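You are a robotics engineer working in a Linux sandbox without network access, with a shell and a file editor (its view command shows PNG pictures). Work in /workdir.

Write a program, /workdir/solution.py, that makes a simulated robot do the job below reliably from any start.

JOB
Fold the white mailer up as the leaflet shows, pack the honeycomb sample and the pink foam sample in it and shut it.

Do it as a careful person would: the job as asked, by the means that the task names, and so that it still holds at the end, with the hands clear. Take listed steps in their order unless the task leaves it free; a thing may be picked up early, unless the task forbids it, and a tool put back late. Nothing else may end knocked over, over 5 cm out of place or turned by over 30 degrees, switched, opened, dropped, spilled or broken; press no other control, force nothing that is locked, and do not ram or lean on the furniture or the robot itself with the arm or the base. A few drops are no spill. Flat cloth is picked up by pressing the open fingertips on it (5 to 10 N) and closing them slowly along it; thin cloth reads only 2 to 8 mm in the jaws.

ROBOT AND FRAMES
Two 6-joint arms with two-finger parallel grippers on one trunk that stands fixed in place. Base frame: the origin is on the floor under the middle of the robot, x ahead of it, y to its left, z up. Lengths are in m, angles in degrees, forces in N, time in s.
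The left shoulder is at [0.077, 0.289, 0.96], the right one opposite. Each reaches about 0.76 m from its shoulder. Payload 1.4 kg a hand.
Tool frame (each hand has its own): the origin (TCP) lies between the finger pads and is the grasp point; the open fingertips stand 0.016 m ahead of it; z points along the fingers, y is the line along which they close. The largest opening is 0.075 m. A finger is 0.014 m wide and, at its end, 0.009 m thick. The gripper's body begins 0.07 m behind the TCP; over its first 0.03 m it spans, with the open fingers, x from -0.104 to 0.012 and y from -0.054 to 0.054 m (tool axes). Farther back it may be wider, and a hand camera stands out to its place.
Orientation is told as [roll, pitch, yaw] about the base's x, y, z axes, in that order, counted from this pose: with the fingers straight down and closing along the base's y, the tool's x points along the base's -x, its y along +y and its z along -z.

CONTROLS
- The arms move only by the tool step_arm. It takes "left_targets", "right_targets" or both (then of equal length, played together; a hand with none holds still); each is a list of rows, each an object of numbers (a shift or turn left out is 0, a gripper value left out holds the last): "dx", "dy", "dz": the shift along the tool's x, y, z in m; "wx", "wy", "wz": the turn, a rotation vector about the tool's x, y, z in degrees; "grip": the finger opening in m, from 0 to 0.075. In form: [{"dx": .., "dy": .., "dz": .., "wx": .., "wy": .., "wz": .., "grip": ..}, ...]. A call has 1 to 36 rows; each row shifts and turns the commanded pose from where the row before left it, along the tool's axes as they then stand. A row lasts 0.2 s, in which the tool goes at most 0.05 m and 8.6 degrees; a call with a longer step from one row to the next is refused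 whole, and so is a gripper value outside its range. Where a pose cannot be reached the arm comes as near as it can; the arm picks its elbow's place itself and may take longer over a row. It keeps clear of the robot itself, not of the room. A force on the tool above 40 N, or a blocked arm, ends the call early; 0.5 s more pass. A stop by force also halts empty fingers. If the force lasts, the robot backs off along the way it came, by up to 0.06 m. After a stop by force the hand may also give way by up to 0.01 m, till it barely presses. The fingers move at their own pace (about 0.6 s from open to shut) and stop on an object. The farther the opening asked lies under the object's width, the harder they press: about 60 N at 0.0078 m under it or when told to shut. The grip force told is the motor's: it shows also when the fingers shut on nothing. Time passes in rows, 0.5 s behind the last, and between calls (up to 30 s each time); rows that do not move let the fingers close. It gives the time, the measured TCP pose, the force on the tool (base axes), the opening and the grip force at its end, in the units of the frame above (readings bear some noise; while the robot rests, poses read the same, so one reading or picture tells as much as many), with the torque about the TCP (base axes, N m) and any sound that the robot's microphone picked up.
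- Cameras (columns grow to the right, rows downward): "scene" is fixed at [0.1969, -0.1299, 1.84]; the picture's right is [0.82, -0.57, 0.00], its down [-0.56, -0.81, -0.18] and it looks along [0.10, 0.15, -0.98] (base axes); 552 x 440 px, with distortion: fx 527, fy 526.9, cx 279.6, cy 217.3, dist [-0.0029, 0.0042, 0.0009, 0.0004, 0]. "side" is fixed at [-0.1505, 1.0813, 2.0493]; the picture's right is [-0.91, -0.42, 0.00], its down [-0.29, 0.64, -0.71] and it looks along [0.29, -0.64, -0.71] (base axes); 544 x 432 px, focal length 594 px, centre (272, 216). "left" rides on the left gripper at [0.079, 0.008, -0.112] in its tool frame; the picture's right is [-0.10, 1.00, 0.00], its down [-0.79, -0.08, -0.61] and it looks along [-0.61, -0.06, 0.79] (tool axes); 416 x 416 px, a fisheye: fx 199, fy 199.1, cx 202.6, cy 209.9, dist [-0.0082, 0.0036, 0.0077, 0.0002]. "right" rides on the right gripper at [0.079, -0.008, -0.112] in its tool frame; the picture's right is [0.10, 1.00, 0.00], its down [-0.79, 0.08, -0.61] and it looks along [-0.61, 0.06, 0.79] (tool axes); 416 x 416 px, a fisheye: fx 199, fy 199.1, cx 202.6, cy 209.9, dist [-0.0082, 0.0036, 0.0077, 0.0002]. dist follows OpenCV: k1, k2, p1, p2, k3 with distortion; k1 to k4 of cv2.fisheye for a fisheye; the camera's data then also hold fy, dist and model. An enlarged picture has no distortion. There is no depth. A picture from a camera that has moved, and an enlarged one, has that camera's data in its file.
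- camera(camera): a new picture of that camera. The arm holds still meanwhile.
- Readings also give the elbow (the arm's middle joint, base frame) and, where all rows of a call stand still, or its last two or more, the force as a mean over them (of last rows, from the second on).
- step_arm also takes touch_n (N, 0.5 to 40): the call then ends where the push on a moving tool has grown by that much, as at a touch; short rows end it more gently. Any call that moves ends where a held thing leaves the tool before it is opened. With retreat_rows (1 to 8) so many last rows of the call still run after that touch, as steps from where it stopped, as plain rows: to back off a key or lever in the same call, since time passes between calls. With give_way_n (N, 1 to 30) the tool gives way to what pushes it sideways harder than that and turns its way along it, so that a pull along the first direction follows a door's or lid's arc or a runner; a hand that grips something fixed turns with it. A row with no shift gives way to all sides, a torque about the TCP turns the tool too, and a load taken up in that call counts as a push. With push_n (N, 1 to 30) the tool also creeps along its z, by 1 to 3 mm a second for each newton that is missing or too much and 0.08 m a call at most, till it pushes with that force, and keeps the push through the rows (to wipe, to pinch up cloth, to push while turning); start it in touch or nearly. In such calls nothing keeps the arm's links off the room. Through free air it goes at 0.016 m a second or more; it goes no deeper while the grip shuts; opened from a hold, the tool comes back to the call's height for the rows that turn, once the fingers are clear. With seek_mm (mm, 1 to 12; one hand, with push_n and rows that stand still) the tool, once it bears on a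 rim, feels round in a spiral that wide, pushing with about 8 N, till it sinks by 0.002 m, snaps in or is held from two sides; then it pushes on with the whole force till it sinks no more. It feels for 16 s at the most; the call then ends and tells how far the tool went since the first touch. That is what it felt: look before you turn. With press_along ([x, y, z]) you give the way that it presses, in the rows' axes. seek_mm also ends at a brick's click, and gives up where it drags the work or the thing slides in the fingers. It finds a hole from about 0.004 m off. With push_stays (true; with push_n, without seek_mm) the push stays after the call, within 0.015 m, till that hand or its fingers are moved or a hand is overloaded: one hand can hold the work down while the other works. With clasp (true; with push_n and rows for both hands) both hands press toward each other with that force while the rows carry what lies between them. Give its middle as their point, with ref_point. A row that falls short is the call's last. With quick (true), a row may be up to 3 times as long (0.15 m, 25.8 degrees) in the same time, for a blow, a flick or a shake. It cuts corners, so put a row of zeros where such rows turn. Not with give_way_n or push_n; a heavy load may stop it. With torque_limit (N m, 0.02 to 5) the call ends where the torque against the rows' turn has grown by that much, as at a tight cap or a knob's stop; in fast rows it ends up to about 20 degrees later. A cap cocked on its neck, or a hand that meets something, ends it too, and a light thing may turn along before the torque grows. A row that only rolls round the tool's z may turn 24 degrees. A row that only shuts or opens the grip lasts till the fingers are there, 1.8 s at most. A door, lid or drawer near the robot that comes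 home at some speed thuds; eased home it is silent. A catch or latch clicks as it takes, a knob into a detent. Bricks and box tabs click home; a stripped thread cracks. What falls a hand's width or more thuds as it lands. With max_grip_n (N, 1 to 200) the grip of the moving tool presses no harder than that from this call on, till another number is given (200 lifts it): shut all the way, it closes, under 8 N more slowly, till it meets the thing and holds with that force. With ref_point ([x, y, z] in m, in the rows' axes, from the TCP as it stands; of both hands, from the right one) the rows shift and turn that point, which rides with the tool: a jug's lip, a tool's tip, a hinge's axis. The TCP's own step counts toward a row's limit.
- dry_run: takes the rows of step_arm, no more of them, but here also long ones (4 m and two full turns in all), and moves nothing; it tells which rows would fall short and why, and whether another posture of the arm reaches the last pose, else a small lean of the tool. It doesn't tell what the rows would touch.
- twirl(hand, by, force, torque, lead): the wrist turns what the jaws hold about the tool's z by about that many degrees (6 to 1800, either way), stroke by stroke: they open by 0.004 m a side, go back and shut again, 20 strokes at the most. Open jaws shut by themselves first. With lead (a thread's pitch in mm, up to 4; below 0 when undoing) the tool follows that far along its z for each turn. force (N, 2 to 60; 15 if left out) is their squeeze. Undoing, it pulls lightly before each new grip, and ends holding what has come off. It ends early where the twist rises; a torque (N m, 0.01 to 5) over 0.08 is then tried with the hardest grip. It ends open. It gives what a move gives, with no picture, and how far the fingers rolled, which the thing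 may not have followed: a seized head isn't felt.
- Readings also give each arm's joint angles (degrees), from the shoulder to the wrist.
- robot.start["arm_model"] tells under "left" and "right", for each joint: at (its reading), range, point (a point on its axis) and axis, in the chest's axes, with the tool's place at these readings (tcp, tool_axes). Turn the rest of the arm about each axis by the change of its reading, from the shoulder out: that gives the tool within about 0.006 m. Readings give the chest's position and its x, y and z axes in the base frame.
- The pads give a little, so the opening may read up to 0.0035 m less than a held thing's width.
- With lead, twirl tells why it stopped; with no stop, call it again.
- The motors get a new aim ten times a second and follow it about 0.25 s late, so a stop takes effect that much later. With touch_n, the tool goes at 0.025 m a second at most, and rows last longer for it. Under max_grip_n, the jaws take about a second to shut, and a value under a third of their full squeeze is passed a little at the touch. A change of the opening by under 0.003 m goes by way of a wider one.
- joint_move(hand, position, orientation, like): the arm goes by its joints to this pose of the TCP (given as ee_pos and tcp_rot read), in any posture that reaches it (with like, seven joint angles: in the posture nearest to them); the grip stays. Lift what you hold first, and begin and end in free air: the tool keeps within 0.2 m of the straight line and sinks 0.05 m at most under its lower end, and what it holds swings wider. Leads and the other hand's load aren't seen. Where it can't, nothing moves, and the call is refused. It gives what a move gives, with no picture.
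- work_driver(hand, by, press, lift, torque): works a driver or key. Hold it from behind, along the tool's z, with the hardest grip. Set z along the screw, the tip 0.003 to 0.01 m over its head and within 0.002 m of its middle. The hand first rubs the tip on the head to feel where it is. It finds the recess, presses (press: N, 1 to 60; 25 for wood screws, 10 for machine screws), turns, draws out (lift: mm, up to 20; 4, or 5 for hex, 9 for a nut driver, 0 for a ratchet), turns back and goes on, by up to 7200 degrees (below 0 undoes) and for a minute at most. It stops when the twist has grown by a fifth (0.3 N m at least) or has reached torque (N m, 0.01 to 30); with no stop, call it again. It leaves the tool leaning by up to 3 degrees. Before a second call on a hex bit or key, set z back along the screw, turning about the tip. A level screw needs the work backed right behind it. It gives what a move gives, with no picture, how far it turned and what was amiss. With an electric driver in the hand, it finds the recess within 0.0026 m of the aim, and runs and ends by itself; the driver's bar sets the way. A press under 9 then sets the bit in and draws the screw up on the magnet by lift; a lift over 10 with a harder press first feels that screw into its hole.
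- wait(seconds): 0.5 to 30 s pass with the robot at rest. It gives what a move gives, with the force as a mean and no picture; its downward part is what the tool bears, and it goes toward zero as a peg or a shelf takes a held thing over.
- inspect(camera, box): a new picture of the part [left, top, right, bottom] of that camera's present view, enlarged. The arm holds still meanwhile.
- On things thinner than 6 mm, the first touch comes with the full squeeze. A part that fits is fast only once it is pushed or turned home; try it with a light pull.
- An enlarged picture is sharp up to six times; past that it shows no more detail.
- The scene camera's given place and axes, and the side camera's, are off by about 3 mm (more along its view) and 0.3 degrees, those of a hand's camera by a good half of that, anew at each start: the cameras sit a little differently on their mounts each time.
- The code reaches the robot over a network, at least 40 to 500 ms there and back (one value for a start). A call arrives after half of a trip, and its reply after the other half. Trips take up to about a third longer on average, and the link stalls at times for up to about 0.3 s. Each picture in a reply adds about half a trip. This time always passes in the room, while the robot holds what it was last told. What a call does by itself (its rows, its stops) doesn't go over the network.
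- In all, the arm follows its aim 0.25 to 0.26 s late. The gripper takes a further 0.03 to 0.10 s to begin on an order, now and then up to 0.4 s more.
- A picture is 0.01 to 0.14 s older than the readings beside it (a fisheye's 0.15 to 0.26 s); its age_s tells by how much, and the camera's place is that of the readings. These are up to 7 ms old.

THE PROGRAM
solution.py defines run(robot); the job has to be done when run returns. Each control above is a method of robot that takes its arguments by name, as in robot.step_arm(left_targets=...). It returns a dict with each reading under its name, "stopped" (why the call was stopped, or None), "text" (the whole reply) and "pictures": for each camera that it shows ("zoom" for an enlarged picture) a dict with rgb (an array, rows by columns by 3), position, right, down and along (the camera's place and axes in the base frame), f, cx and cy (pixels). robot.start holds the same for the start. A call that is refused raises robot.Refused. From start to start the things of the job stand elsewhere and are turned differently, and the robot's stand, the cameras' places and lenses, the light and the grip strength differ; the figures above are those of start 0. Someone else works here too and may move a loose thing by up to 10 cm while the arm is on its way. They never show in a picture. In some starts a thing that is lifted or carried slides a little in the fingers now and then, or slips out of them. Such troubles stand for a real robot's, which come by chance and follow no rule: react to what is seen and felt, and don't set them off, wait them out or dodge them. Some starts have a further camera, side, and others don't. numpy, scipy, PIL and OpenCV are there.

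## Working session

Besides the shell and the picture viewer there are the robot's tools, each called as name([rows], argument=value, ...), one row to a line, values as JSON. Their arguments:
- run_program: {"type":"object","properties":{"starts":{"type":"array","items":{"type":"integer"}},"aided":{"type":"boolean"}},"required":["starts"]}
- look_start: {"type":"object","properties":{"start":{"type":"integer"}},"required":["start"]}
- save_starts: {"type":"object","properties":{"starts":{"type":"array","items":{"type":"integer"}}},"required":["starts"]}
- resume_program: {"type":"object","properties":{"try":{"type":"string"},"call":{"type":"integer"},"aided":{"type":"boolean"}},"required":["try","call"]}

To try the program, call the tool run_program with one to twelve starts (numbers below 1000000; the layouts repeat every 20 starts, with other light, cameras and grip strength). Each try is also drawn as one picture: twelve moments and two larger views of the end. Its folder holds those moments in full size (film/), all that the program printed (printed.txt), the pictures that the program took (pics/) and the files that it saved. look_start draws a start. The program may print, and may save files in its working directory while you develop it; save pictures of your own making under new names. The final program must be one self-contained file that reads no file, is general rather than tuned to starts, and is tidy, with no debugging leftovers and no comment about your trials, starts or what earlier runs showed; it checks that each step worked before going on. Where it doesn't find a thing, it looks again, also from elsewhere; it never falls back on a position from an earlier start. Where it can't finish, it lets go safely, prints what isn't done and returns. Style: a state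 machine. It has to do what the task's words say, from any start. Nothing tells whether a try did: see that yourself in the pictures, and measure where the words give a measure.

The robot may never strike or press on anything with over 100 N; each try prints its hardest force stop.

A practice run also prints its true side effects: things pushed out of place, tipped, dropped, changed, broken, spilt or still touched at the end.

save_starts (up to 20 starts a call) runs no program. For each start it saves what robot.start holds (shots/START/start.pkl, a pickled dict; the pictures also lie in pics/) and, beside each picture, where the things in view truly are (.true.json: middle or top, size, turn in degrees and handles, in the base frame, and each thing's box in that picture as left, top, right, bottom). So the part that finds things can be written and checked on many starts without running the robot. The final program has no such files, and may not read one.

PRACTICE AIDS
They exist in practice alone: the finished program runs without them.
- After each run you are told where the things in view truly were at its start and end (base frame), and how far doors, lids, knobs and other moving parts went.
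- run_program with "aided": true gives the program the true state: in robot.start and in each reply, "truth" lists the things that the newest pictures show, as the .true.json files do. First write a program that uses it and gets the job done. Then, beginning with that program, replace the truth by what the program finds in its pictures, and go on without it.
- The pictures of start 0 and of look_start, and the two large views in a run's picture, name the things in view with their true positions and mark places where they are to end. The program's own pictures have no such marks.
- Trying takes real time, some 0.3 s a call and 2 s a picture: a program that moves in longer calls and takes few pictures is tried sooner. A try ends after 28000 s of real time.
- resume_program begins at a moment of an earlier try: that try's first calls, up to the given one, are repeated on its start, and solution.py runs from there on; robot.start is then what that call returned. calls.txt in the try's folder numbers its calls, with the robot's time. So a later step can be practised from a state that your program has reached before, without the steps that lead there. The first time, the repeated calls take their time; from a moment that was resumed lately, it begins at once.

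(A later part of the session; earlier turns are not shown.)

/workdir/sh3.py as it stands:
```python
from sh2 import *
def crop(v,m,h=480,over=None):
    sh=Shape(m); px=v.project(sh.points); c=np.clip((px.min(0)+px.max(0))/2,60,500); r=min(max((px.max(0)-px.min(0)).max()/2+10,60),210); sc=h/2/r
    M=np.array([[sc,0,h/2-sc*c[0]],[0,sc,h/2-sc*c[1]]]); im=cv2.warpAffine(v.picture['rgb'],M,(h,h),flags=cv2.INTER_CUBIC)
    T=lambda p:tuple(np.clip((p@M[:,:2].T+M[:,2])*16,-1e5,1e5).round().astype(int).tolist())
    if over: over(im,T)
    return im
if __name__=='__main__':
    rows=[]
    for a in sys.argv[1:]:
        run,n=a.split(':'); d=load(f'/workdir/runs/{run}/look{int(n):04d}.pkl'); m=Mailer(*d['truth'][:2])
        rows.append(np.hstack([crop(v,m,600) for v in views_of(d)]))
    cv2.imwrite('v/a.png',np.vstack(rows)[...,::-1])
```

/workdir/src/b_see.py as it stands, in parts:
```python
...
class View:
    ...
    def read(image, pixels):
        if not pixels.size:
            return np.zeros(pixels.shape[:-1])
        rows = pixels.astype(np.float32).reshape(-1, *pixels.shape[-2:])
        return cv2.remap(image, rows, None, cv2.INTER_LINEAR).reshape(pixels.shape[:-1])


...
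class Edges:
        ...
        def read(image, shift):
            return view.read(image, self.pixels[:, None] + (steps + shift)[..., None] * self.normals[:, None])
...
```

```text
truly, parts that move: white mailer front wall turns from 90 (shut) to 0 (open) degrees: 0 at the start, 0 to 146.9 on the way, 89.2 at the end; white mailer back wall turns from 90 (shut) to 0 (open) degrees: -0 at the start, -0 to 138.3 on the way, 90.6 at the end; white mailer right front ear turns from 90 (shut) to 0 (open) degrees: -0 at the start, -24.5 to 145.1 on the way, 89.4 at the end; white mailer right outer wall turns from 90 (shut) to 0 (open) degrees: -0 at the start, -0.1 to 90.4 on the way, 89.6 at the end; white mailer left front ear turns from 90 (shut) to 0 (open) degrees: -0 at the start, -24.5 to 144.5 on the way, 89.4 at the end; white mailer left outer wall turns from 90 (shut) to 0 (open) degrees: -0 at the start, -0 to 90.4 on the way, 89.6 at the end; white mailer right back ear turns from 90 (shut) to 0 (open) degrees: 0 at the start, -5.4 to 144.8 on the way, 89.5 at the end; white mailer right wall top turns from 90 (shut) to 0 (open) degrees: -0 at the start, -0 to 99.5 on the way, 82.2 at the end
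END None {}

start 1031: the program ran to its end; ended at 1502 s after 668 calls; force stops 0; side effects: none; picture: runs/072_start1031/film.png
truly, at the start (base frame, m): white mailer middle [0.275, 0.092, 0.741], turned -108.0 degrees; honeycomb sample middle [0.278, -0.309, 0.749], turned -87.0 degrees; white mailer inside top [0.279, 0.091, 0.743], turned -108.0 degrees; pink foam sample middle [0.494, -0.243, 0.748], turned 66.0 degrees; white mailer front wall middle [0.198, 0.117, 0.741], turned to 0.0 degrees (shut 90.0, open 0.0); white mailer right outer wall middle [0.236, -0.03, 0.741], turned to -0.0 degrees (shut 90.0, open 0.0); white mailer right front ear middle [0.164, 0.004, 0.741], turned to -0.0 degrees (shut 90.0, open 0.0); white mailer back wall middle [0.352, 0.068, 0.741], turned to -0.0 degrees (shut 90.0, open 0.0); white mailer right lid wing middle [0.395, -0.06, 0.741], turned to 0.0 degrees (shut 90.0, open 0.0); white mailer right back ear middle [0.315, -0.044, 0.741], turned to 0.0 degrees (shut 90.0, open 0.0); white mailer right wall top middle [0.226, -0.061, 0.741], turned to -0.0 degrees (shut 90.0, open 0.0); white mailer right inner wall middle [0.217, -0.092, 0.741], turned to -0.0 degrees (shut 90.0, open 0.0); white mailer left outer wall middle [0.314, 0.214, 0.741], turned to -0.0 degrees (shut 90.0, open 0.0); white mailer left front ear middle [0.235, 0.228, 0.741], turned to -0.0 degrees (shut 90.0, open 0.0); white mailer left back ear middle [0.387, 0.18, 0.741], turned to 0.0 degrees (shut 90.0, open 0.0); white mailer lid middle [0.428, 0.043, 0.741], turned to -0.0 degrees (shut 90.0, open 0.0)
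truly, at the end (base frame, m): white mailer middle [0.377, 0.109, 0.741], turned -86.0 degrees; honeycomb sample middle [0.388, 0.115, 0.752], turned -86.0 degrees; white mailer inside top [0.381, 0.109, 0.743], turned -86.0 degrees; pink foam sample middle [0.38, 0.116, 0.769], turned 93.0 degrees; white mailer right wall top middle [0.384, 0.014, 0.801], turned to 80.9 degrees (shut 90.0, open 0.0); white mailer left wall top middle [0.37, 0.204, 0.801], turned to 79.6 degrees (shut 90.0, open 0.0); white mailer right outer wall middle [0.385, 0.011, 0.771], turned to 89.6 degrees (shut 90.0, open 0.0); white mailer right inner wall middle [0.384, 0.018, 0.773], turned to 98.3 degrees (shut 90.0, open 0.0); white mailer left outer wall middle [0.37, 0.207, 0.771], turned to 89.6 degrees (shut 90.0, open 0.0); white mailer right lid wing middle [0.388, 0.025, 0.777], turned to 95.4 degrees (shut 90.0, open 0.0); white mailer right back ear middle [0.414, 0.016, 0.77], turned to 89.4 degrees (shut 90.0, open 0.0); white mailer left inner wall middle [0.37, 0.2, 0.773], turned to 99.6 degrees (shut 90.0, open 0.0); white mailer left front ear middle [0.341, 0.202, 0.77], turned to 89.4 degrees (shut 90.0, open 0.0); white mailer left back ear middle [0.4, 0.206, 0.77], turned to 89.4 degrees (shut 90.0, open 0.0); white mailer left lid wing middle [0.375, 0.194, 0.777], turned to 95.7 degrees (shut 90.0, open 0.0); white mailer lid middle [0.381, 0.109, 0.798], turned to 94.3 degrees (shut 90.0, open 0.0)
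truly, parts that move: white mailer front wall turns from 90 (shut) to 0 (open) degrees: 0 at the start, 0 to 140.6 on the way, 89.2 at the end; white mailer right outer wall turns from 90 (shut) to 0 (open) degrees: -0 at the start, -0.1 to 90.2 on the way, 89.6 at the end; white mailer right front ear turns from 90 (shut) to 0 (open) degrees: -0 at the start, -8.6 to 148.2 on the way, 89.4 at the end; white mailer back wall turns from 90 (shut) to 0 (open) degrees: -0 at the start, -0 to 138.3 on the way, 88.3 at the end; white mailer right lid wing turns from 90 (shut) to 0 (open) degrees: 0 at the start, -3.4 to 159.7 on the way, 95.4 at the end; white mailer right back ear turns from 90 (shut) to 0 (open) degrees: 0 at the start, -5.4 to 140.5 on the way, 89.4 at the end; white mailer right wall top turns from 90 (shut) to 0 (open) degrees: -0 at the start, -0 to 97 on the way, 80.9 at the end; white mailer right inner wall turns from 90 (shut) to 0 (open) degrees: -0 at the start, -0 to 111.6 on the way, 98.3 at the end
END None {'place_blank': 3}
```

```bash
cd /workdir && ./lg 072_start1056 shut_lid | grep -vE "search|follow" | cut -c1-220 | head -120
```

```text
===== 599 shut_lid t=1306
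602 shut_lid r[59 75 12] e[-1 0 -1] r0 f0 g0.0/35 fr=91 ba=82 LW=94 RW=96 tu=49 | [-0.7 -1.1] -0.1
605 shut_lid r[61 61 8] e[1 0 -2] r0 f0 g0.0/34 fr=91 ba=82 LW=94 RW=96 tu=49 | [-0.9 -1.9] -0.5
608 shut_lid r[61 63 1] e[1 1 -4] r1 f10 g0.0/34 fr=91 ba=82 LW=94 RW=96 tu=49 | [-1. -2.3] -0.9
   track 0.024 0.54
  ERR [ 1.2 -1.1  0.4] li=-3
612 LOOK [388.1 110.4 -86.4] fr=91 ba=84 li=-4 tu=50 LW=93 RW=97
613 shut_lid l[-169 -1 215] e[1 -1 0] r0 f0 g0.0/37 fr=91 ba=82 LW=94 RW=96 tu=49 | [-1.3 -3.6] -0.4
614 shut_lid l[52 69 184] e[0 -1 -6] r1 f1 g38.2/0 fr=91 ba=82 LW=94 RW=96 tu=63 | [-2.5 -3.8] -0.3
643 shut_lid l[54 -27 79] e[2 7 4] r2 f3 g38.7/4 fr=91 ba=91 LW=94 RW=96 li=66 tu=114 | [-1.3 -2.3] 0.0
644 shut_lid l[54 -41 76] e[2 14 5] r4 f3 g75.3/1 fr=89 ba=91 LW=94 RW=96 li=65 tu=105 | [-0.4 -4.3] -0.7
645 shut_lid l[52 -52 61] e[0 3 -1] r1 f4 g75.2/0 fr=89 ba=91 LW=94 RW=96 li=81 tu=97 | [-2. -9.9] -2.2
646 shut_lid l[52 -52 48] e[0 3 -3] r0 f5 g75.3/1 fr=89 ba=91 LW=94 RW=96 li=90 tu=89 | [-1.9 -9.9] -2.2
647 shut_lid l[52 -52 46] e[0 2 -1] r0 f8 g75.3/1 fr=89 ba=91 LW=94 RW=96 li=91 tu=88 | [-1.9 -9.9] -2.2
648 shut_lid l[52 -53 46] e[0 2 -1] r0 f12 g75.3/2 fr=89 ba=91 LW=94 RW=96 li=91 tu=88 | [-1.9 -9.9] -2.2
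649 shut_lid l[52 -47 52] e[0 -13 -1] r2 f12 g34.1/8 fr=89 ba=91 LW=94 RW=96 li=91 tu=88 | [-1.8 -8.6] -1.1
650 waited fr=89 ba=91 LW=94 RW=96 li=91 tu=88 | [-2.2 -8.2] -0.7
651 shut_lid l[51 -48 49] e[-1 -5 -1] r1 f12 g49.9/2 fr=89 ba=91 LW=94 RW=96 li=92 tu=88 | [-2.4 -2.1] -1.3
652 shut_lid l[52 -41 112] e[0 1 0] r0 f0 g49.9/0 fr=89 ba=91 LW=94 RW=96 li=92 tu=88 | [-2.5 -2.2] -1.2
653 shut_lid r[159 85 69] e[0 0 -1] r0 f0 g0.0/35 fr=89 ba=91 LW=94 RW=96 li=92 tu=88 | [-2.5 -2.2] -1.2
654 home l[-231 -10 131] e[-1 0 1] r0 f0 g0.0/38 r[230 -9 129] e[0 1 -1] r0 f0 g0.0/34 fr=89 ba=91 LW=94 RW=96 li=92 tu=88 | [-2.5 -2.4] -1.2
   track 0.024 0.76
  ERR [-0.1  0.6  0.3] li=-8 tu=4
658 LOOK [388.1 113.4 -87.3] fr=89 ba=91 li=84 tu=91 LW=93 RW=97
===== 658 shut_lid t=1407
661 shut_lid r[61 73 10] e[1 -3 -3] r0 f0 g0.0/35 fr=89 ba=91 LW=94 RW=96 li=92 tu=88 | [0.5 0.2] -0.3
664 shut_lid r[61 61 8] e[1 0 -2] r0 f0 g0.0/34 fr=89 ba=91 LW=94 RW=96 li=92 tu=88 | [0.5 0.2] -0.3
666 shut_lid r[62 61 1] e[2 0 -4] r1 f10 g0.0/34 fr=89 ba=91 LW=94 RW=96 li=92 tu=88 | [0.5 0.2] -0.3
   track 0.024 0.61
  ERR [-0.2  1.5  0.3] li=-7 tu=3
670 LOOK [388.2 114.4 -87.3] fr=89 ba=92 li=85 tu=91 LW=93 RW=97
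671 shut_lid l[-170 0 215] e[0 0 0] r0 f0 g0.0/38 fr=89 ba=91 LW=94 RW=96 li=92 tu=88 | [1.6 -0.4] -0.3
672 shut_lid l[51 -54 69] e[-1 -2 -1] r1 f0 g74.6/0 fr=89 ba=91 LW=94 RW=96 li=92 tu=88 | [1.6 -0.4] -0.3
673 shut_lid l[48 -59 66] e[-4 -5 -5] r1 f3 g74.6/0 fr=89 ba=91 LW=94 RW=96 li=92 tu=88 | [1.6 -0.4] -0.3
674 shut_lid l[43 -65 53] e[-9 -10 -9] r3 f4 g74.6/0 fr=89 ba=91 LW=94 RW=96 li=92 tu=88 | [1.6 -0.2] -0.1
675 shut_lid l[43 -64 48] e[-9 -9 -4] r3 f5 g74.5/0 fr=89 ba=91 LW=94 RW=96 li=92 tu=88 | [1.6 -0.2] -0.1
676 shut_lid l[43 -64 46] e[-9 -9 -2] r2 f8 g74.6/0 fr=89 ba=91 LW=94 RW=96 li=92 tu=88 | [1.6 -0.2] -0.1
677 shut_lid l[42 -64 45] e[-10 -9 -1] r3 f12 g74.9/0 fr=89 ba=91 LW=94 RW=96 li=92 tu=88 | [1.6 -0.2] 0.0
678 shut_lid l[43 -38 51] e[-9 -3 -2] r2 f12 g32.6/4 fr=91 ba=83 LW=94 RW=96 li=99 tu=79 | [1.4 0.1] -0.6
679 waited fr=91 ba=83 LW=94 RW=96 li=99 tu=80 | [1.4 0.4] -0.8
680 shut_lid l[43 -44 48] e[-9 -1 -3] r2 f12 g50.5/1 fr=91 ba=82 LW=94 RW=96 li=100 tu=78 | [1.2 1.5] -0.5
681 shut_lid l[50 -39 113] e[-2 4 0] r1 f0 g50.4/0 fr=91 ba=82 LW=94 RW=96 li=95 tu=84 | [1.3 1. ] -0.6
682 shut_lid r[162 84 70] e[1 0 0] r0 f0 g0.0/35 fr=91 ba=82 LW=94 RW=96 li=95 tu=84 | [1.3 1. ] -0.6
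683 home l[-234 -9 131] e[-4 1 1] r0 f0 g0.1/39 r[230 -11 129] e[0 -1 -1] r0 f0 g0.0/35 fr=91 ba=82 LW=94 RW=96 li=95 tu=84 | [1.3 1.1] -0.6
   track 0.024 0.84
  ERR [2.  0.5 0. ] tu=7
687 LOOK [391.9 113.7 -87.9] fr=92 ba=82 li=94 tu=91 LW=93 RW=97
===== 687 shut_lid t=1478
```

```bash
cd /workdir && grep -n "def " src/e_job.py && sed -n '/def shut_lid/,$p' src/e_job.py
```

```text
37:def steps_from(state):
41:def closing_stations(lid, tuck):
49:def near(pose, place, mm, degrees):
53:def sample_rim(pose, margin=0):
58:def blank_covers(place, points, margin):
64:def brushes(mailer, path):
76:def table_grid(xs, ys):
83:    def __init__(self, robot):
92:    def look(self, **expected):
99:    def home(self, *hands):
103:    def press(self, hand, spot, force):
107:    def unpress(self, hand, spot):
110:    def hold_flap(self):
115:    def fingertip(self, hand, p):
120:    def drag(self, place):
122:        def finger(hand, pose):
137:    def meet_edge(self, hand, spot, along, force):
154:    def lift_by_edge(self, hand, panel, point, hinge, folds_at, axes_at, angles, forces):
159:        def edge(angle):
162:        def at(angle, share=1):
173:    def front_grip(self, hand, angle=90, grip=0):
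177:    def pinch_front(self, hand, angle, gap):
186:    def hold_front(self, hand, place, angle=90, gap=45):
198:    def let_go(self, hand, gap, back):
206:    def bring_to(self, place, mm=25, degrees=6):
213:    def riding(self, hand):
217:        def ride():
223:    def hold_for_side(self, holder):
225:        def lid_grip(angle, grip=0):
243:    def lift_side_flap(self, hand):
260:    def roll_inner_wall(self, hand):
265:        def axes(slant):
268:        def at(roll):
283:    def side_grip(self, hand, z, grip=None, push=0, u=95):
287:    def latch(self, hand, gaps):
303:    def find_sample(self, name):
314:    def table_seen(self, points):
318:    def sample_grip(pose, floor, grasp):
324:    def over_mailer(self, goal, slant):
327:    def route(self, pose, goal, floor, grasp):
336:    def choose_grasp(self, pose, goal, floor):
350:    def carry(self, name, pose, goal, floor):
376:    def slide(self, first, shift):
385:    def set_aside(self, name, pose, suits):
405:    def __init__(self, robot):
409:    def survey(self):
426:    def choose_place(self):
435:    def calibrate(self, kind):
452:    def make_room(self, name):
454:        def well_placed(pose, margin=10):
473:    def place_blank(self):
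479:    def lift_back(self):
509:    def tip_blank(self):
522:    def fold_front(self):
531:        def at(tilt, angle, grip=0, push=0, moment=0):
556:    def fold_back(self):
564:        def at(angle, gap=0):
583:    def fold_ears(self, hand):
593:            def at(angle, gap=0):
610:    def fold_side(self, hand):
639:    def packed_pose(self):
642:    def pack(self, name):
653:    def check_packed(self, name):
675:    def fold_tuck(self):
683:        def at(angle, grip=None, moment=0):
700:    def fold_wing(self, hand):
708:        def at(out, ahead, grip, force=(0, 0), spin=0):
729:    def shut_lid(self):
737:        def stop(z, gap=0):
740:        def steer(station, gap=0):
749:        def press(lid, grip, push=0):
782:    def back_off(self, back):
800:    def recover(self, state):
812:    def step(self, state):
832:def run(robot):
    def shut_lid(self):
        """With a finger behind the mailer as a stop, steers the tuck in behind the front wall and presses the lid home."""
        box, first = self.box, self.folds['lid']
        if first > (85 if self.tries < 3 else 78):
            return NEXT
        if first < 15:
            self.bring_to(self.place_for_closing)

        def stop(z, gap=0):
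            return box.way((60, 61.5 + gap, z + 5), lean(0, -53, -6), 0)

        def steer(station, gap=0):
            lid, tuck, *moments = station
            folds = {'back': interp(lid, [0, 12], [85, 91]), 'lid': lid, 'tuck': tuck}
            touch, slant = on('tuck', folds, 52, 238.9, -HALF_CARD), interp(lid, [0, 25, 50], [12, 14, 28])
            levers = [(on('tuck', folds | {name: folds[name] + 1}, 52, 238.9, -HALF_CARD) - touch)[1:] / np.radians(1000)
                      for name in ('lid', 'tuck')]
            tip = touch - gap * inward('tuck', folds) + turn(x=slant)[:, 1] * (19 + interp(lid, [0, 15], [4, 0]))
            return box.way(tip, lean(-90, 8, slant), 38, np.r_[0, np.linalg.solve(levers, moments)])

        def press(lid, grip, push=0):
            slant = interp(lid, [72, 77, 88], [18, 8, 18])
            tip = on('lid', {'back': 91, 'lid': lid}, 52, 180, -HALF_CARD) - turn(x=slant)[:, 1] * grip / 2
            return box.way(tip, lean(-90, 8, slant), grip).pressing(push)
        behind = box.way((160, 85, 70), lean(0, -45, 5), 0)
        self.move('right', behind, stop(20, 14), stop(8, 14), **BRISK)
        self.rig.settle('right')
        self.move('right', stop(5), step=5)
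        self.rig.settle('right')
        self.move('right', stop(0).pressing(3), stop(0).pressing(10), step=4)
        self.look()
        slack = 0.6 * max(box.local(self.arms['right'].tip()[0])[1] - 60, 0)
        box.place([*box.point((0, slack, 0))[:2], box.pose[2]])     # the mailer will slide up to the stop
        self.move('left', box.way((-170, 0, 215), lean(-60, 20, 15)), **BRISK)
        if first + self.folds['tuck'] < 158 and first < 68:     # the tuck is not behind the front wall yet
            stations = closing_stations(first, self.folds['tuck'])
            self.move('left', steer(stations[0], 35), steer(stations[0], 10), **BRISK)
            self.rig.settle('left')
            self.rig.follow('left', steer, stations, 9, 5)
            self.move('left', press(73, 38, 3), step=4)
        else:
            self.move('left', press(min(first, 73), 75).raised(50), press(min(first, 73), 75), **BRISK)
        for lid, push in ((77, 3), (82, 4), (88, 5), (91, 8), (92, 12)):
            self.move('left', press(lid, 75, push), step=4)
        self.move('left', press(92, 44, 12), press(92, 32, 12), rest=4)
        self.rig.wait(CREASE_TIME)
        self.move('left', press(92, 50, 12), rest=3)
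        self.move('left', press(90, 50).raised(2), press(90, 50).raised(60), step=5)
        self.move('right', stop(0).pressing(3), stop(4, 5), stop(20, 14), behind)
        self.home(*HANDS)
        self.look(lid=90, tuck=90, back=90, front=88)
        return AGAIN

    def back_off(self, back):
        """Sets a sample down, lets go of whatever is held and takes both hands clear, over the top of the lid."""
        self.rig.restart()
        for hand, arm in self.arms.items():
            if arm.opening > 45 and arm.squeeze > 5:
                p, R = arm.tip()
                self.move(hand, way([*p[:2], min(p[2], TABLE + 0.02)], R), step=6)
            if arm.opening > 1:
                self.rig.grip(hand, min(arm.opening + (9 if arm.opening > 45 else 25), 75))
        for hand, arm in self.arms.items():
            clear = way(*arm.tip()).raised(3).backed(back)
            self.move(hand, clear, step=10)
            u, v, z = self.box.local(clear.p)
            if SIDE[hand] * u < 200:
                self.move(hand, clear.raised(max(220 - z, 0)),
                          self.box.way((SIDE[hand] * 230, v, 220), lean(0, -SIDE[hand] * 25, 5)), **BRISK)
            self.home(hand)

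    def recover(self, state):
        """Clears the hands and finds the mailer again, from other places if need be. Returns whether it was found."""
        for back, height in ((70, 0), (20, 45), (0, -30)):
            try:
                self.back_off(back)
                self.rig.move_both({hand: [way(*arm.tip(arm.wanted)).raised(height)] for hand, arm in self.arms.items()})
                self.look(**{name: self.folds[name] for name in STEPS[state].split()})
                return True
            except Trouble as trouble:
                print(f'recovering from {state}: {trouble}')
        return False

    def step(self, state):
        """Runs a state and returns the one to follow, or None at the end."""
        self.visits[state] += 1
        self.tries = self.visits[state]
        name, *arguments = state.split()
        try:
            self.rig.resend()
            outcome = getattr(self, name)(*arguments)
        except Trouble as trouble:
            print(f'{state}: {trouble}')
            if not self.eyes.rounds:
                return 'survey'
            if not self.recover(state):
                self.visits[state] = MOST_VISITS
            return state
        if outcome == NEXT:
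            return next(iter(steps_from(state)[1:]), None)
        return state if outcome == AGAIN else outcome


def run(robot):
    job, state = Job(robot), 'survey'
    while state and job.visits[state] < MOST_VISITS:
        state = job.step(state)
    print('Not done: ' + ', '.join(steps_from(state)) if state else 'The mailer is folded, packed and shut.')
```

```bash
cd /workdir && ls runs | sed 's/_start.*//' | sort -u | tail -12 | tr '\n' ' '; echo; cat > /tmp/sl.py <<'EOF'
import glob,re,sys
for r in sorted(glob.glob('runs/0[67]*_start*/')):
    fs=glob.glob(r+'**/log.txt',recursive=True)
    if not fs: continue
    L=open(fs[0]).read().split('\n')
    st=None; out=[]
    last=None
    for i,l in enumerate(L):
        if l.startswith('====='): st=l.split()[2]
        if st=='shut_lid':
            if ' home ' in l: last=l
            if 'LOOK' in l and last is not None:
                t=re.findall(r'(fr|ba|li|tu)=(-?\d+)',last); v=re.findall(r'(fr|ba|li|tu)=(-?\d+)',l)
                out.append('%s T %s V %s'%(l.split()[0],' '.join(a+b for a,b in t),' '.join(a+b for a,b in v))); last=None
    if out: print(r[5:-1],' || '.join(out))
EOF
python /tmp/sl.py | cut -c1-230 | tail -70
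```

```text
058 059 060 061 062 063 064 065 066 067 068 072 
062_start10 617 T ba91 fr91 li53 tu59 V fr91 ba91 li53 tu59
063_start10 680 T ba91 fr89 li91 tu89 V fr89 ba91 li91 tu89
063_start14 664 T fr89 ba91 li91 tu89 V fr89 ba91 li91 tu89
063_start5 655 T ba91 li89 fr89 tu91 V fr89 ba91 li89 tu91
063_start7 678 T ba88 li87 tu91 fr89 V fr89 ba88 li87 tu91
064_start0 590 T ba91 fr89 li91 tu89 V fr89 ba90 li86 tu89
064_start1 604 T fr89 ba90 li92 tu88 V fr89 ba90 li85 tu90 || 634 T fr89 ba89 li92 tu87 V fr89 ba89 li86 tu89
064_start12 662 T fr89 ba87 li91 tu88 V fr90 ba87 li90 tu90
064_start13 587 T ba91 li62 fr90 tu106 V fr90 ba90 li63 tu106 || 651 T ba86 li37 fr87 tu80 V fr86 ba85 li37 tu80 || 700 T ba91 li80 fr89 tu98 V fr89 ba90 li81 tu91
064_start19 608 T fr89 ba91 li89 tu91 V fr89 ba90 li85 tu90
064_start3 593 T ba91 fr89 li91 tu89 V fr89 ba90 li86 tu88
064_start4 694 T fr89 ba91 li85 tu94 V fr89 ba90 li85 tu90
064_start6 719 T fr89 ba90 li89 tu90 V fr90 ba89 li87 tu88
064_start8 598 T fr89 ba90 li88 tu91 V fr90 ba89 li87 tu89
067_start12 701 T fr89 ba91 li92 tu88 V fr88 ba91 li86 tu92
067_start13 971 T ba90 li93 fr89 tu87 V fr89 ba89 li83 tu99 || 1001 T ba84 li95 fr89 tu84 V fr89 ba83 li93 tu90
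067_start17 702 T ba91 fr89 li92 tu88 V fr88 ba91 li85 tu89
067_start2 634 T fr89 ba91 li92 tu88 V fr89 ba90 li85 tu90
067_start5 623 T ba91 li92 fr89 tu88 V fr88 ba90 li86 tu89
067_start7 745 T ba91 li92 tu88 fr89 V fr88 ba90 li86 tu89
068_start11 740 T ba88 fr89 li93 tu86 V fr91 ba86 li89 tu86
068_start20 659 T ba91 li92 tu88 fr89 V fr88 ba91 li85 tu90
068_start24 863 T fr89 ba90 li92 tu87 V fr89 ba90 li95 tu90
068_start26 617 T fr89 ba91 li92 tu88 V fr89 ba90 li85 tu90
068_start28 627 T fr89 ba91 li92 tu88 V fr89 ba90 li85 tu89
068_start29 686 T ba91 fr89 li92 tu88 V fr88 ba91 li85 tu89
068_start30 656 T fr89 ba90 li92 tu87 V fr88 ba90 li85 tu89
068_start34 672 T fr89 ba91 li92 tu88 V fr89 ba90 li85 tu90 || 701 T fr89 ba89 li93 tu86 V fr89 ba89 li86 tu88
068_start35 641 T fr89 ba91 li92 tu88 V fr88 ba91 li85 tu89 || 671 T fr89 ba90 li92 tu87 V fr88 ba90 li86 tu89
068_start36 637 T fr89 ba91 li92 tu88 V fr89 ba90 li85 tu90
068_start38 636 T fr89 ba91 li92 tu88 V fr89 ba90 li85 tu90
072_start1001 673 T fr89 ba91 li92 tu88 V fr88 ba92 li84 tu91 || 703 T fr89 ba89 li93 tu86 V fr88 ba90 li85 tu90
072_start1002 638 T fr89 ba89 li94 tu86 V fr89 ba88 li87 tu88
072_start1007 651 T ba91 fr89 li92 tu88 V fr88 ba90 li86 tu89
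072_start1009 721 T ba91 fr89 li92 tu88 V fr89 ba91 li85 tu90
072_start1018 649 T fr89 ba91 li92 tu88 V fr89 ba91 li85 tu90 || 678 T fr89 ba90 li93 tu86 V fr89 ba89 li86 tu88
072_start1020 630 T ba91 fr89 li92 tu88 V fr88 ba91 li85 tu89
072_start1024 660 T fr89 ba90 li92 tu87 V fr89 ba90 li85 tu89
072_start1030 636 T fr89 ba91 li92 tu88 V fr88 ba90 li86 tu89
072_start1031 666 T fr89 ba88 li94 tu85 V fr90 ba87 li88 tu86
072_start1052 666 T fr89 ba91 li92 tu88 V fr89 ba90 li85 tu90
072_start1056 658 T fr89 ba91 li92 tu88 V fr89 ba91 li84 tu91 || 687 T fr91 ba82 li95 tu84 V fr92 ba82 li94 tu91
072_start33 638 T ba91 li92 fr89 tu88 V fr88 ba91 li85 tu90 || 668 T ba89 li93 fr89 tu86 V fr88 ba89 li87 tu88
```

```bash
cd /workdir && cat ev3.py && cat src/d_eyes.py
```

```text
from sh3 import *
rows=[]
for a in sys.argv[1:]:
    run,n=a.split(':'); d=load(f'/workdir/runs/{run}/look{int(n):04d}.pkl'); m=Mailer(*d['truth'][:2]); V=views_of(d); r=[]
    fit(V,m,np.array([.002,.002,1]+[0 if n=='base' else 1 for n in PANELS]))
    for v in V:
        e=Edges(v,Shape(m)); s=e.support()
        def over(im,T):
            for p,b,x in zip(e.pixels,e.brown,s): cv2.circle(im,T(p),40,((255,128,0) if b else (0,0,255)) if x>.5 else (255,255,0) if x>0 else (255,0,0) if b else (255,0,255),-1,cv2.LINE_AA,4)
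        r.append(crop(v,m,560,over)); st=e.strength(np.arange(-2,2.1,.5)[None]).max(1)[e.brown]
        print(a,len(st),np.percentile(st,[20,50,80]).round(2).tolist() if len(st) else '')
    rows.append(np.hstack(r))
cv2.imwrite('v/a.png',np.vstack(rows)[...,::-1])
# ---------------------------------------------------------------- the cameras

ERROR_SIZES = np.r_[0.008, 0.015, 0.015, 0.06, 0.05, 0.06, [0.003] * 6, 0.015, 0.006, [0.004] * 4]
FIXED = np.zeros(3 + len(PANELS))


class Eyes:
    """Takes pictures, and calibrates arms and cameras on the flat blank."""

    def __init__(self, rig):
        self.rig = rig
        self.scene = rig.robot.start['pictures']['scene']
        self.scene_shift, self.scene_turn = np.zeros(3), np.eye(3)
        self.rounds = []

    def hand(self, hand):
        arm = self.rig.arms[hand]
        picture = self.rig.call('camera', camera=hand)['pictures'][hand]
        doubt = (0.008, 0.07) if not self.rounds else (0.001 + 0.0005 * norm(arm.load[:3]), 0.006)
        return View(picture, *arm.lens(arm.posture_in(picture), arm.errors), doubt)

    def overhead(self, centre=None, radius=0.26):
        """The scene camera's whole picture, or an enlarged part round a point."""
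        if centre is None:
            picture = self.rig.call('camera', camera='scene')['pictures']['scene']
        else:
            whole = View(self.scene, *picture_pose(self.scene), (0, 0))
            half = radius / norm(centre - whole.lens) * self.scene['f']
            corners = np.clip(whole.project(centre) + [[-half], [half]], 0, self.scene['rgb'].shape[1::-1])
            picture = self.rig.call('inspect', camera='scene', box=corners.ravel().astype(int).tolist())['pictures']['zoom']
        lens, axes = picture_pose(picture)
        doubt = (0.004, 0.006) if not self.rounds else (0.001, 0.0005)
        return View(picture, lens + self.scene_shift, self.scene_turn @ axes, doubt)

    def sight(self, hand, blank):
        """The arm's posture and its camera's pose in the blank's frame, or None if the blank is not seen well."""
        view = self.hand(hand)
        view.doubt = np.repeat((0.008, 0.03 if self.rounds else 0.07), 3)
        _, (points,) = fit([view], blank, FIXED, rounds=11)
        if points < 80:
            return None
        return hand, self.rig.arms[hand].posture_in(view.picture), blank.local(view.lens), blank.R.T @ view.axes

    def misplacement(self, hand, blank):
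        """The level shift from where the arm's model has the fingertips to where the hand's camera puts them."""
        view, tip = self.hand(hand), self.rig.arms[hand].tip()[0]
        lens, axes = view.lens, view.axes
        view.doubt = np.repeat((0.008, 0.03), 3)
        _, (points,) = fit([view], blank, FIXED, rounds=11)
        return (view.lens + view.axes @ axes.T @ (tip - lens) - tip) * [1, 1, 0] * (points > 55)

    def calibrate(self, blank, sightings):
        """Fits the arms' errors and the blank's place to these and earlier sightings. Returns whether they agree."""
        rounds, arms = self.rounds + [(blank.pose, sightings)], self.rig.arms

        def unpack(x):
            errors = x[:36].reshape(2, 18) * ERROR_SIZES
            errors[:, 16] += 0.02 * x[36]       # the trunk leans under both arms alike
            places = [Frame(pose + shift * [0.01, 0.01, 1]) for (pose, _), shift in zip(rounds, x[37:].reshape(-1, 3))]
            return dict(zip(HANDS, errors)), places

        def misses(x):
            errors, places = unpack(x)
            rows = [x]
            for place, (_, seen) in zip(places, rounds):
                for hand, posture, lens, axes in seen:
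                    p, R = arms[hand].lens(posture, errors[hand])
                    twist = rotvec(place.R @ axes @ R.T)
                    lever = R @ arms[hand].mount[1].T @ (TIP - arms[hand].mount[0])
                    rows += [(place.point(lens) - p + np.cross(twist, lever)) / 0.0005, twist / 0.002]
            return np.concatenate(rows)

        result = least_squares(misses, np.zeros(37 + 3 * len(rounds)), loss='soft_l1', f_scale=2, ftol=1e-4)
        if np.percentile(np.abs(result.fun[len(result.x):]), 90) > 4:
            return False
        errors, places = unpack(result.x)
        for hand, arm in arms.items():
            arm.errors = errors[hand]
        blank.place(places[-1].pose)
        self.rounds = rounds
        return True

    def align_scene(self, blank):
        view = self.overhead(blank.point((0, 70, 0)))
        view.doubt = np.repeat((0.004, 0.008), 3)
        _, (points,) = fit([view], blank, FIXED)
        if points > 60:
            lens, axes = picture_pose(view.picture)
            self.scene_shift, self.scene_turn = view.lens - lens, view.axes @ axes.T

    def measure(self, box, expected):
        """Finds the mailer near its last place or else farther off, with its folds as expected or else as they were.
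        A hand on it hides much."""
        enough, least = (0.3, 0.2) if any(arm.load.any() for arm in self.rig.arms.values()) else (0.5, 0.3)
        views, found = [self.hand(hand) for hand in HANDS], []
        guesses = [box.folds | expected, box.folds][:1 + bool(expected)]
        for (centre, reach), folds in product(((box.point((0, 40, 50)), 0.024), (None, 0.15)), guesses):
            trial = Mailer(box.pose, folds)
            found.append((track([*map(copy, views), self.overhead(centre)], trial, list(expected), reach), trial))
            if found[-1][0] > enough:
                break
        support, best = max(found, key=lambda pair: pair[0])
        if support < least:
            raise Trouble('the mailer is not to be seen')
        box.place(best.pose)
        box.folds.update(best.folds)
```

```bash
cd /workdir && ls runs/072_start1056 | head -20; ls runs/072_start1056/*.pkl | tail -5; OMP_NUM_THREADS=1 python ev3.py 072_start1056:658 072_start1056:687
```

```text
0_survey.ck
10_calibrate_rough.ck
133_lift_back.ck
164_lift_back.ck
176_tip_blank.ck
201_fold_front.ck
224_fold_back.ck
255_fold_ears_left.ck
284_fold_ears_right.ck
32_make_room_honeycomb.ck
337_fold_side_left.ck
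388_fold_side_right.ck
431_check_packed_honeycomb.ck
441_pack_foam.ck
461_check_packed_foam.ck
471_fold_tuck.ck
506_fold_tuck.ck
550_fold_wing_right.ck
55_make_room_honeycomb.ck
597_fold_wing_left.ck
runs/072_start1056/look0597.pkl
runs/072_start1056/look0612.pkl
runs/072_start1056/look0658.pkl
runs/072_start1056/look0670.pkl
runs/072_start1056/look0687.pkl
072_start1056:658 49 [0.03, 0.68, 0.82]
072_start1056:658 49 [0.03, 0.81, 1.0]
072_start1056:658 48 [0.0, 2.43, 2.65]
072_start1056:687 51 [0.0, 0.82, 1.13]
072_start1056:687 51 [0.0, 0.92, 1.11]
072_start1056:687 49 [0.0, 1.76, 1.93]
```

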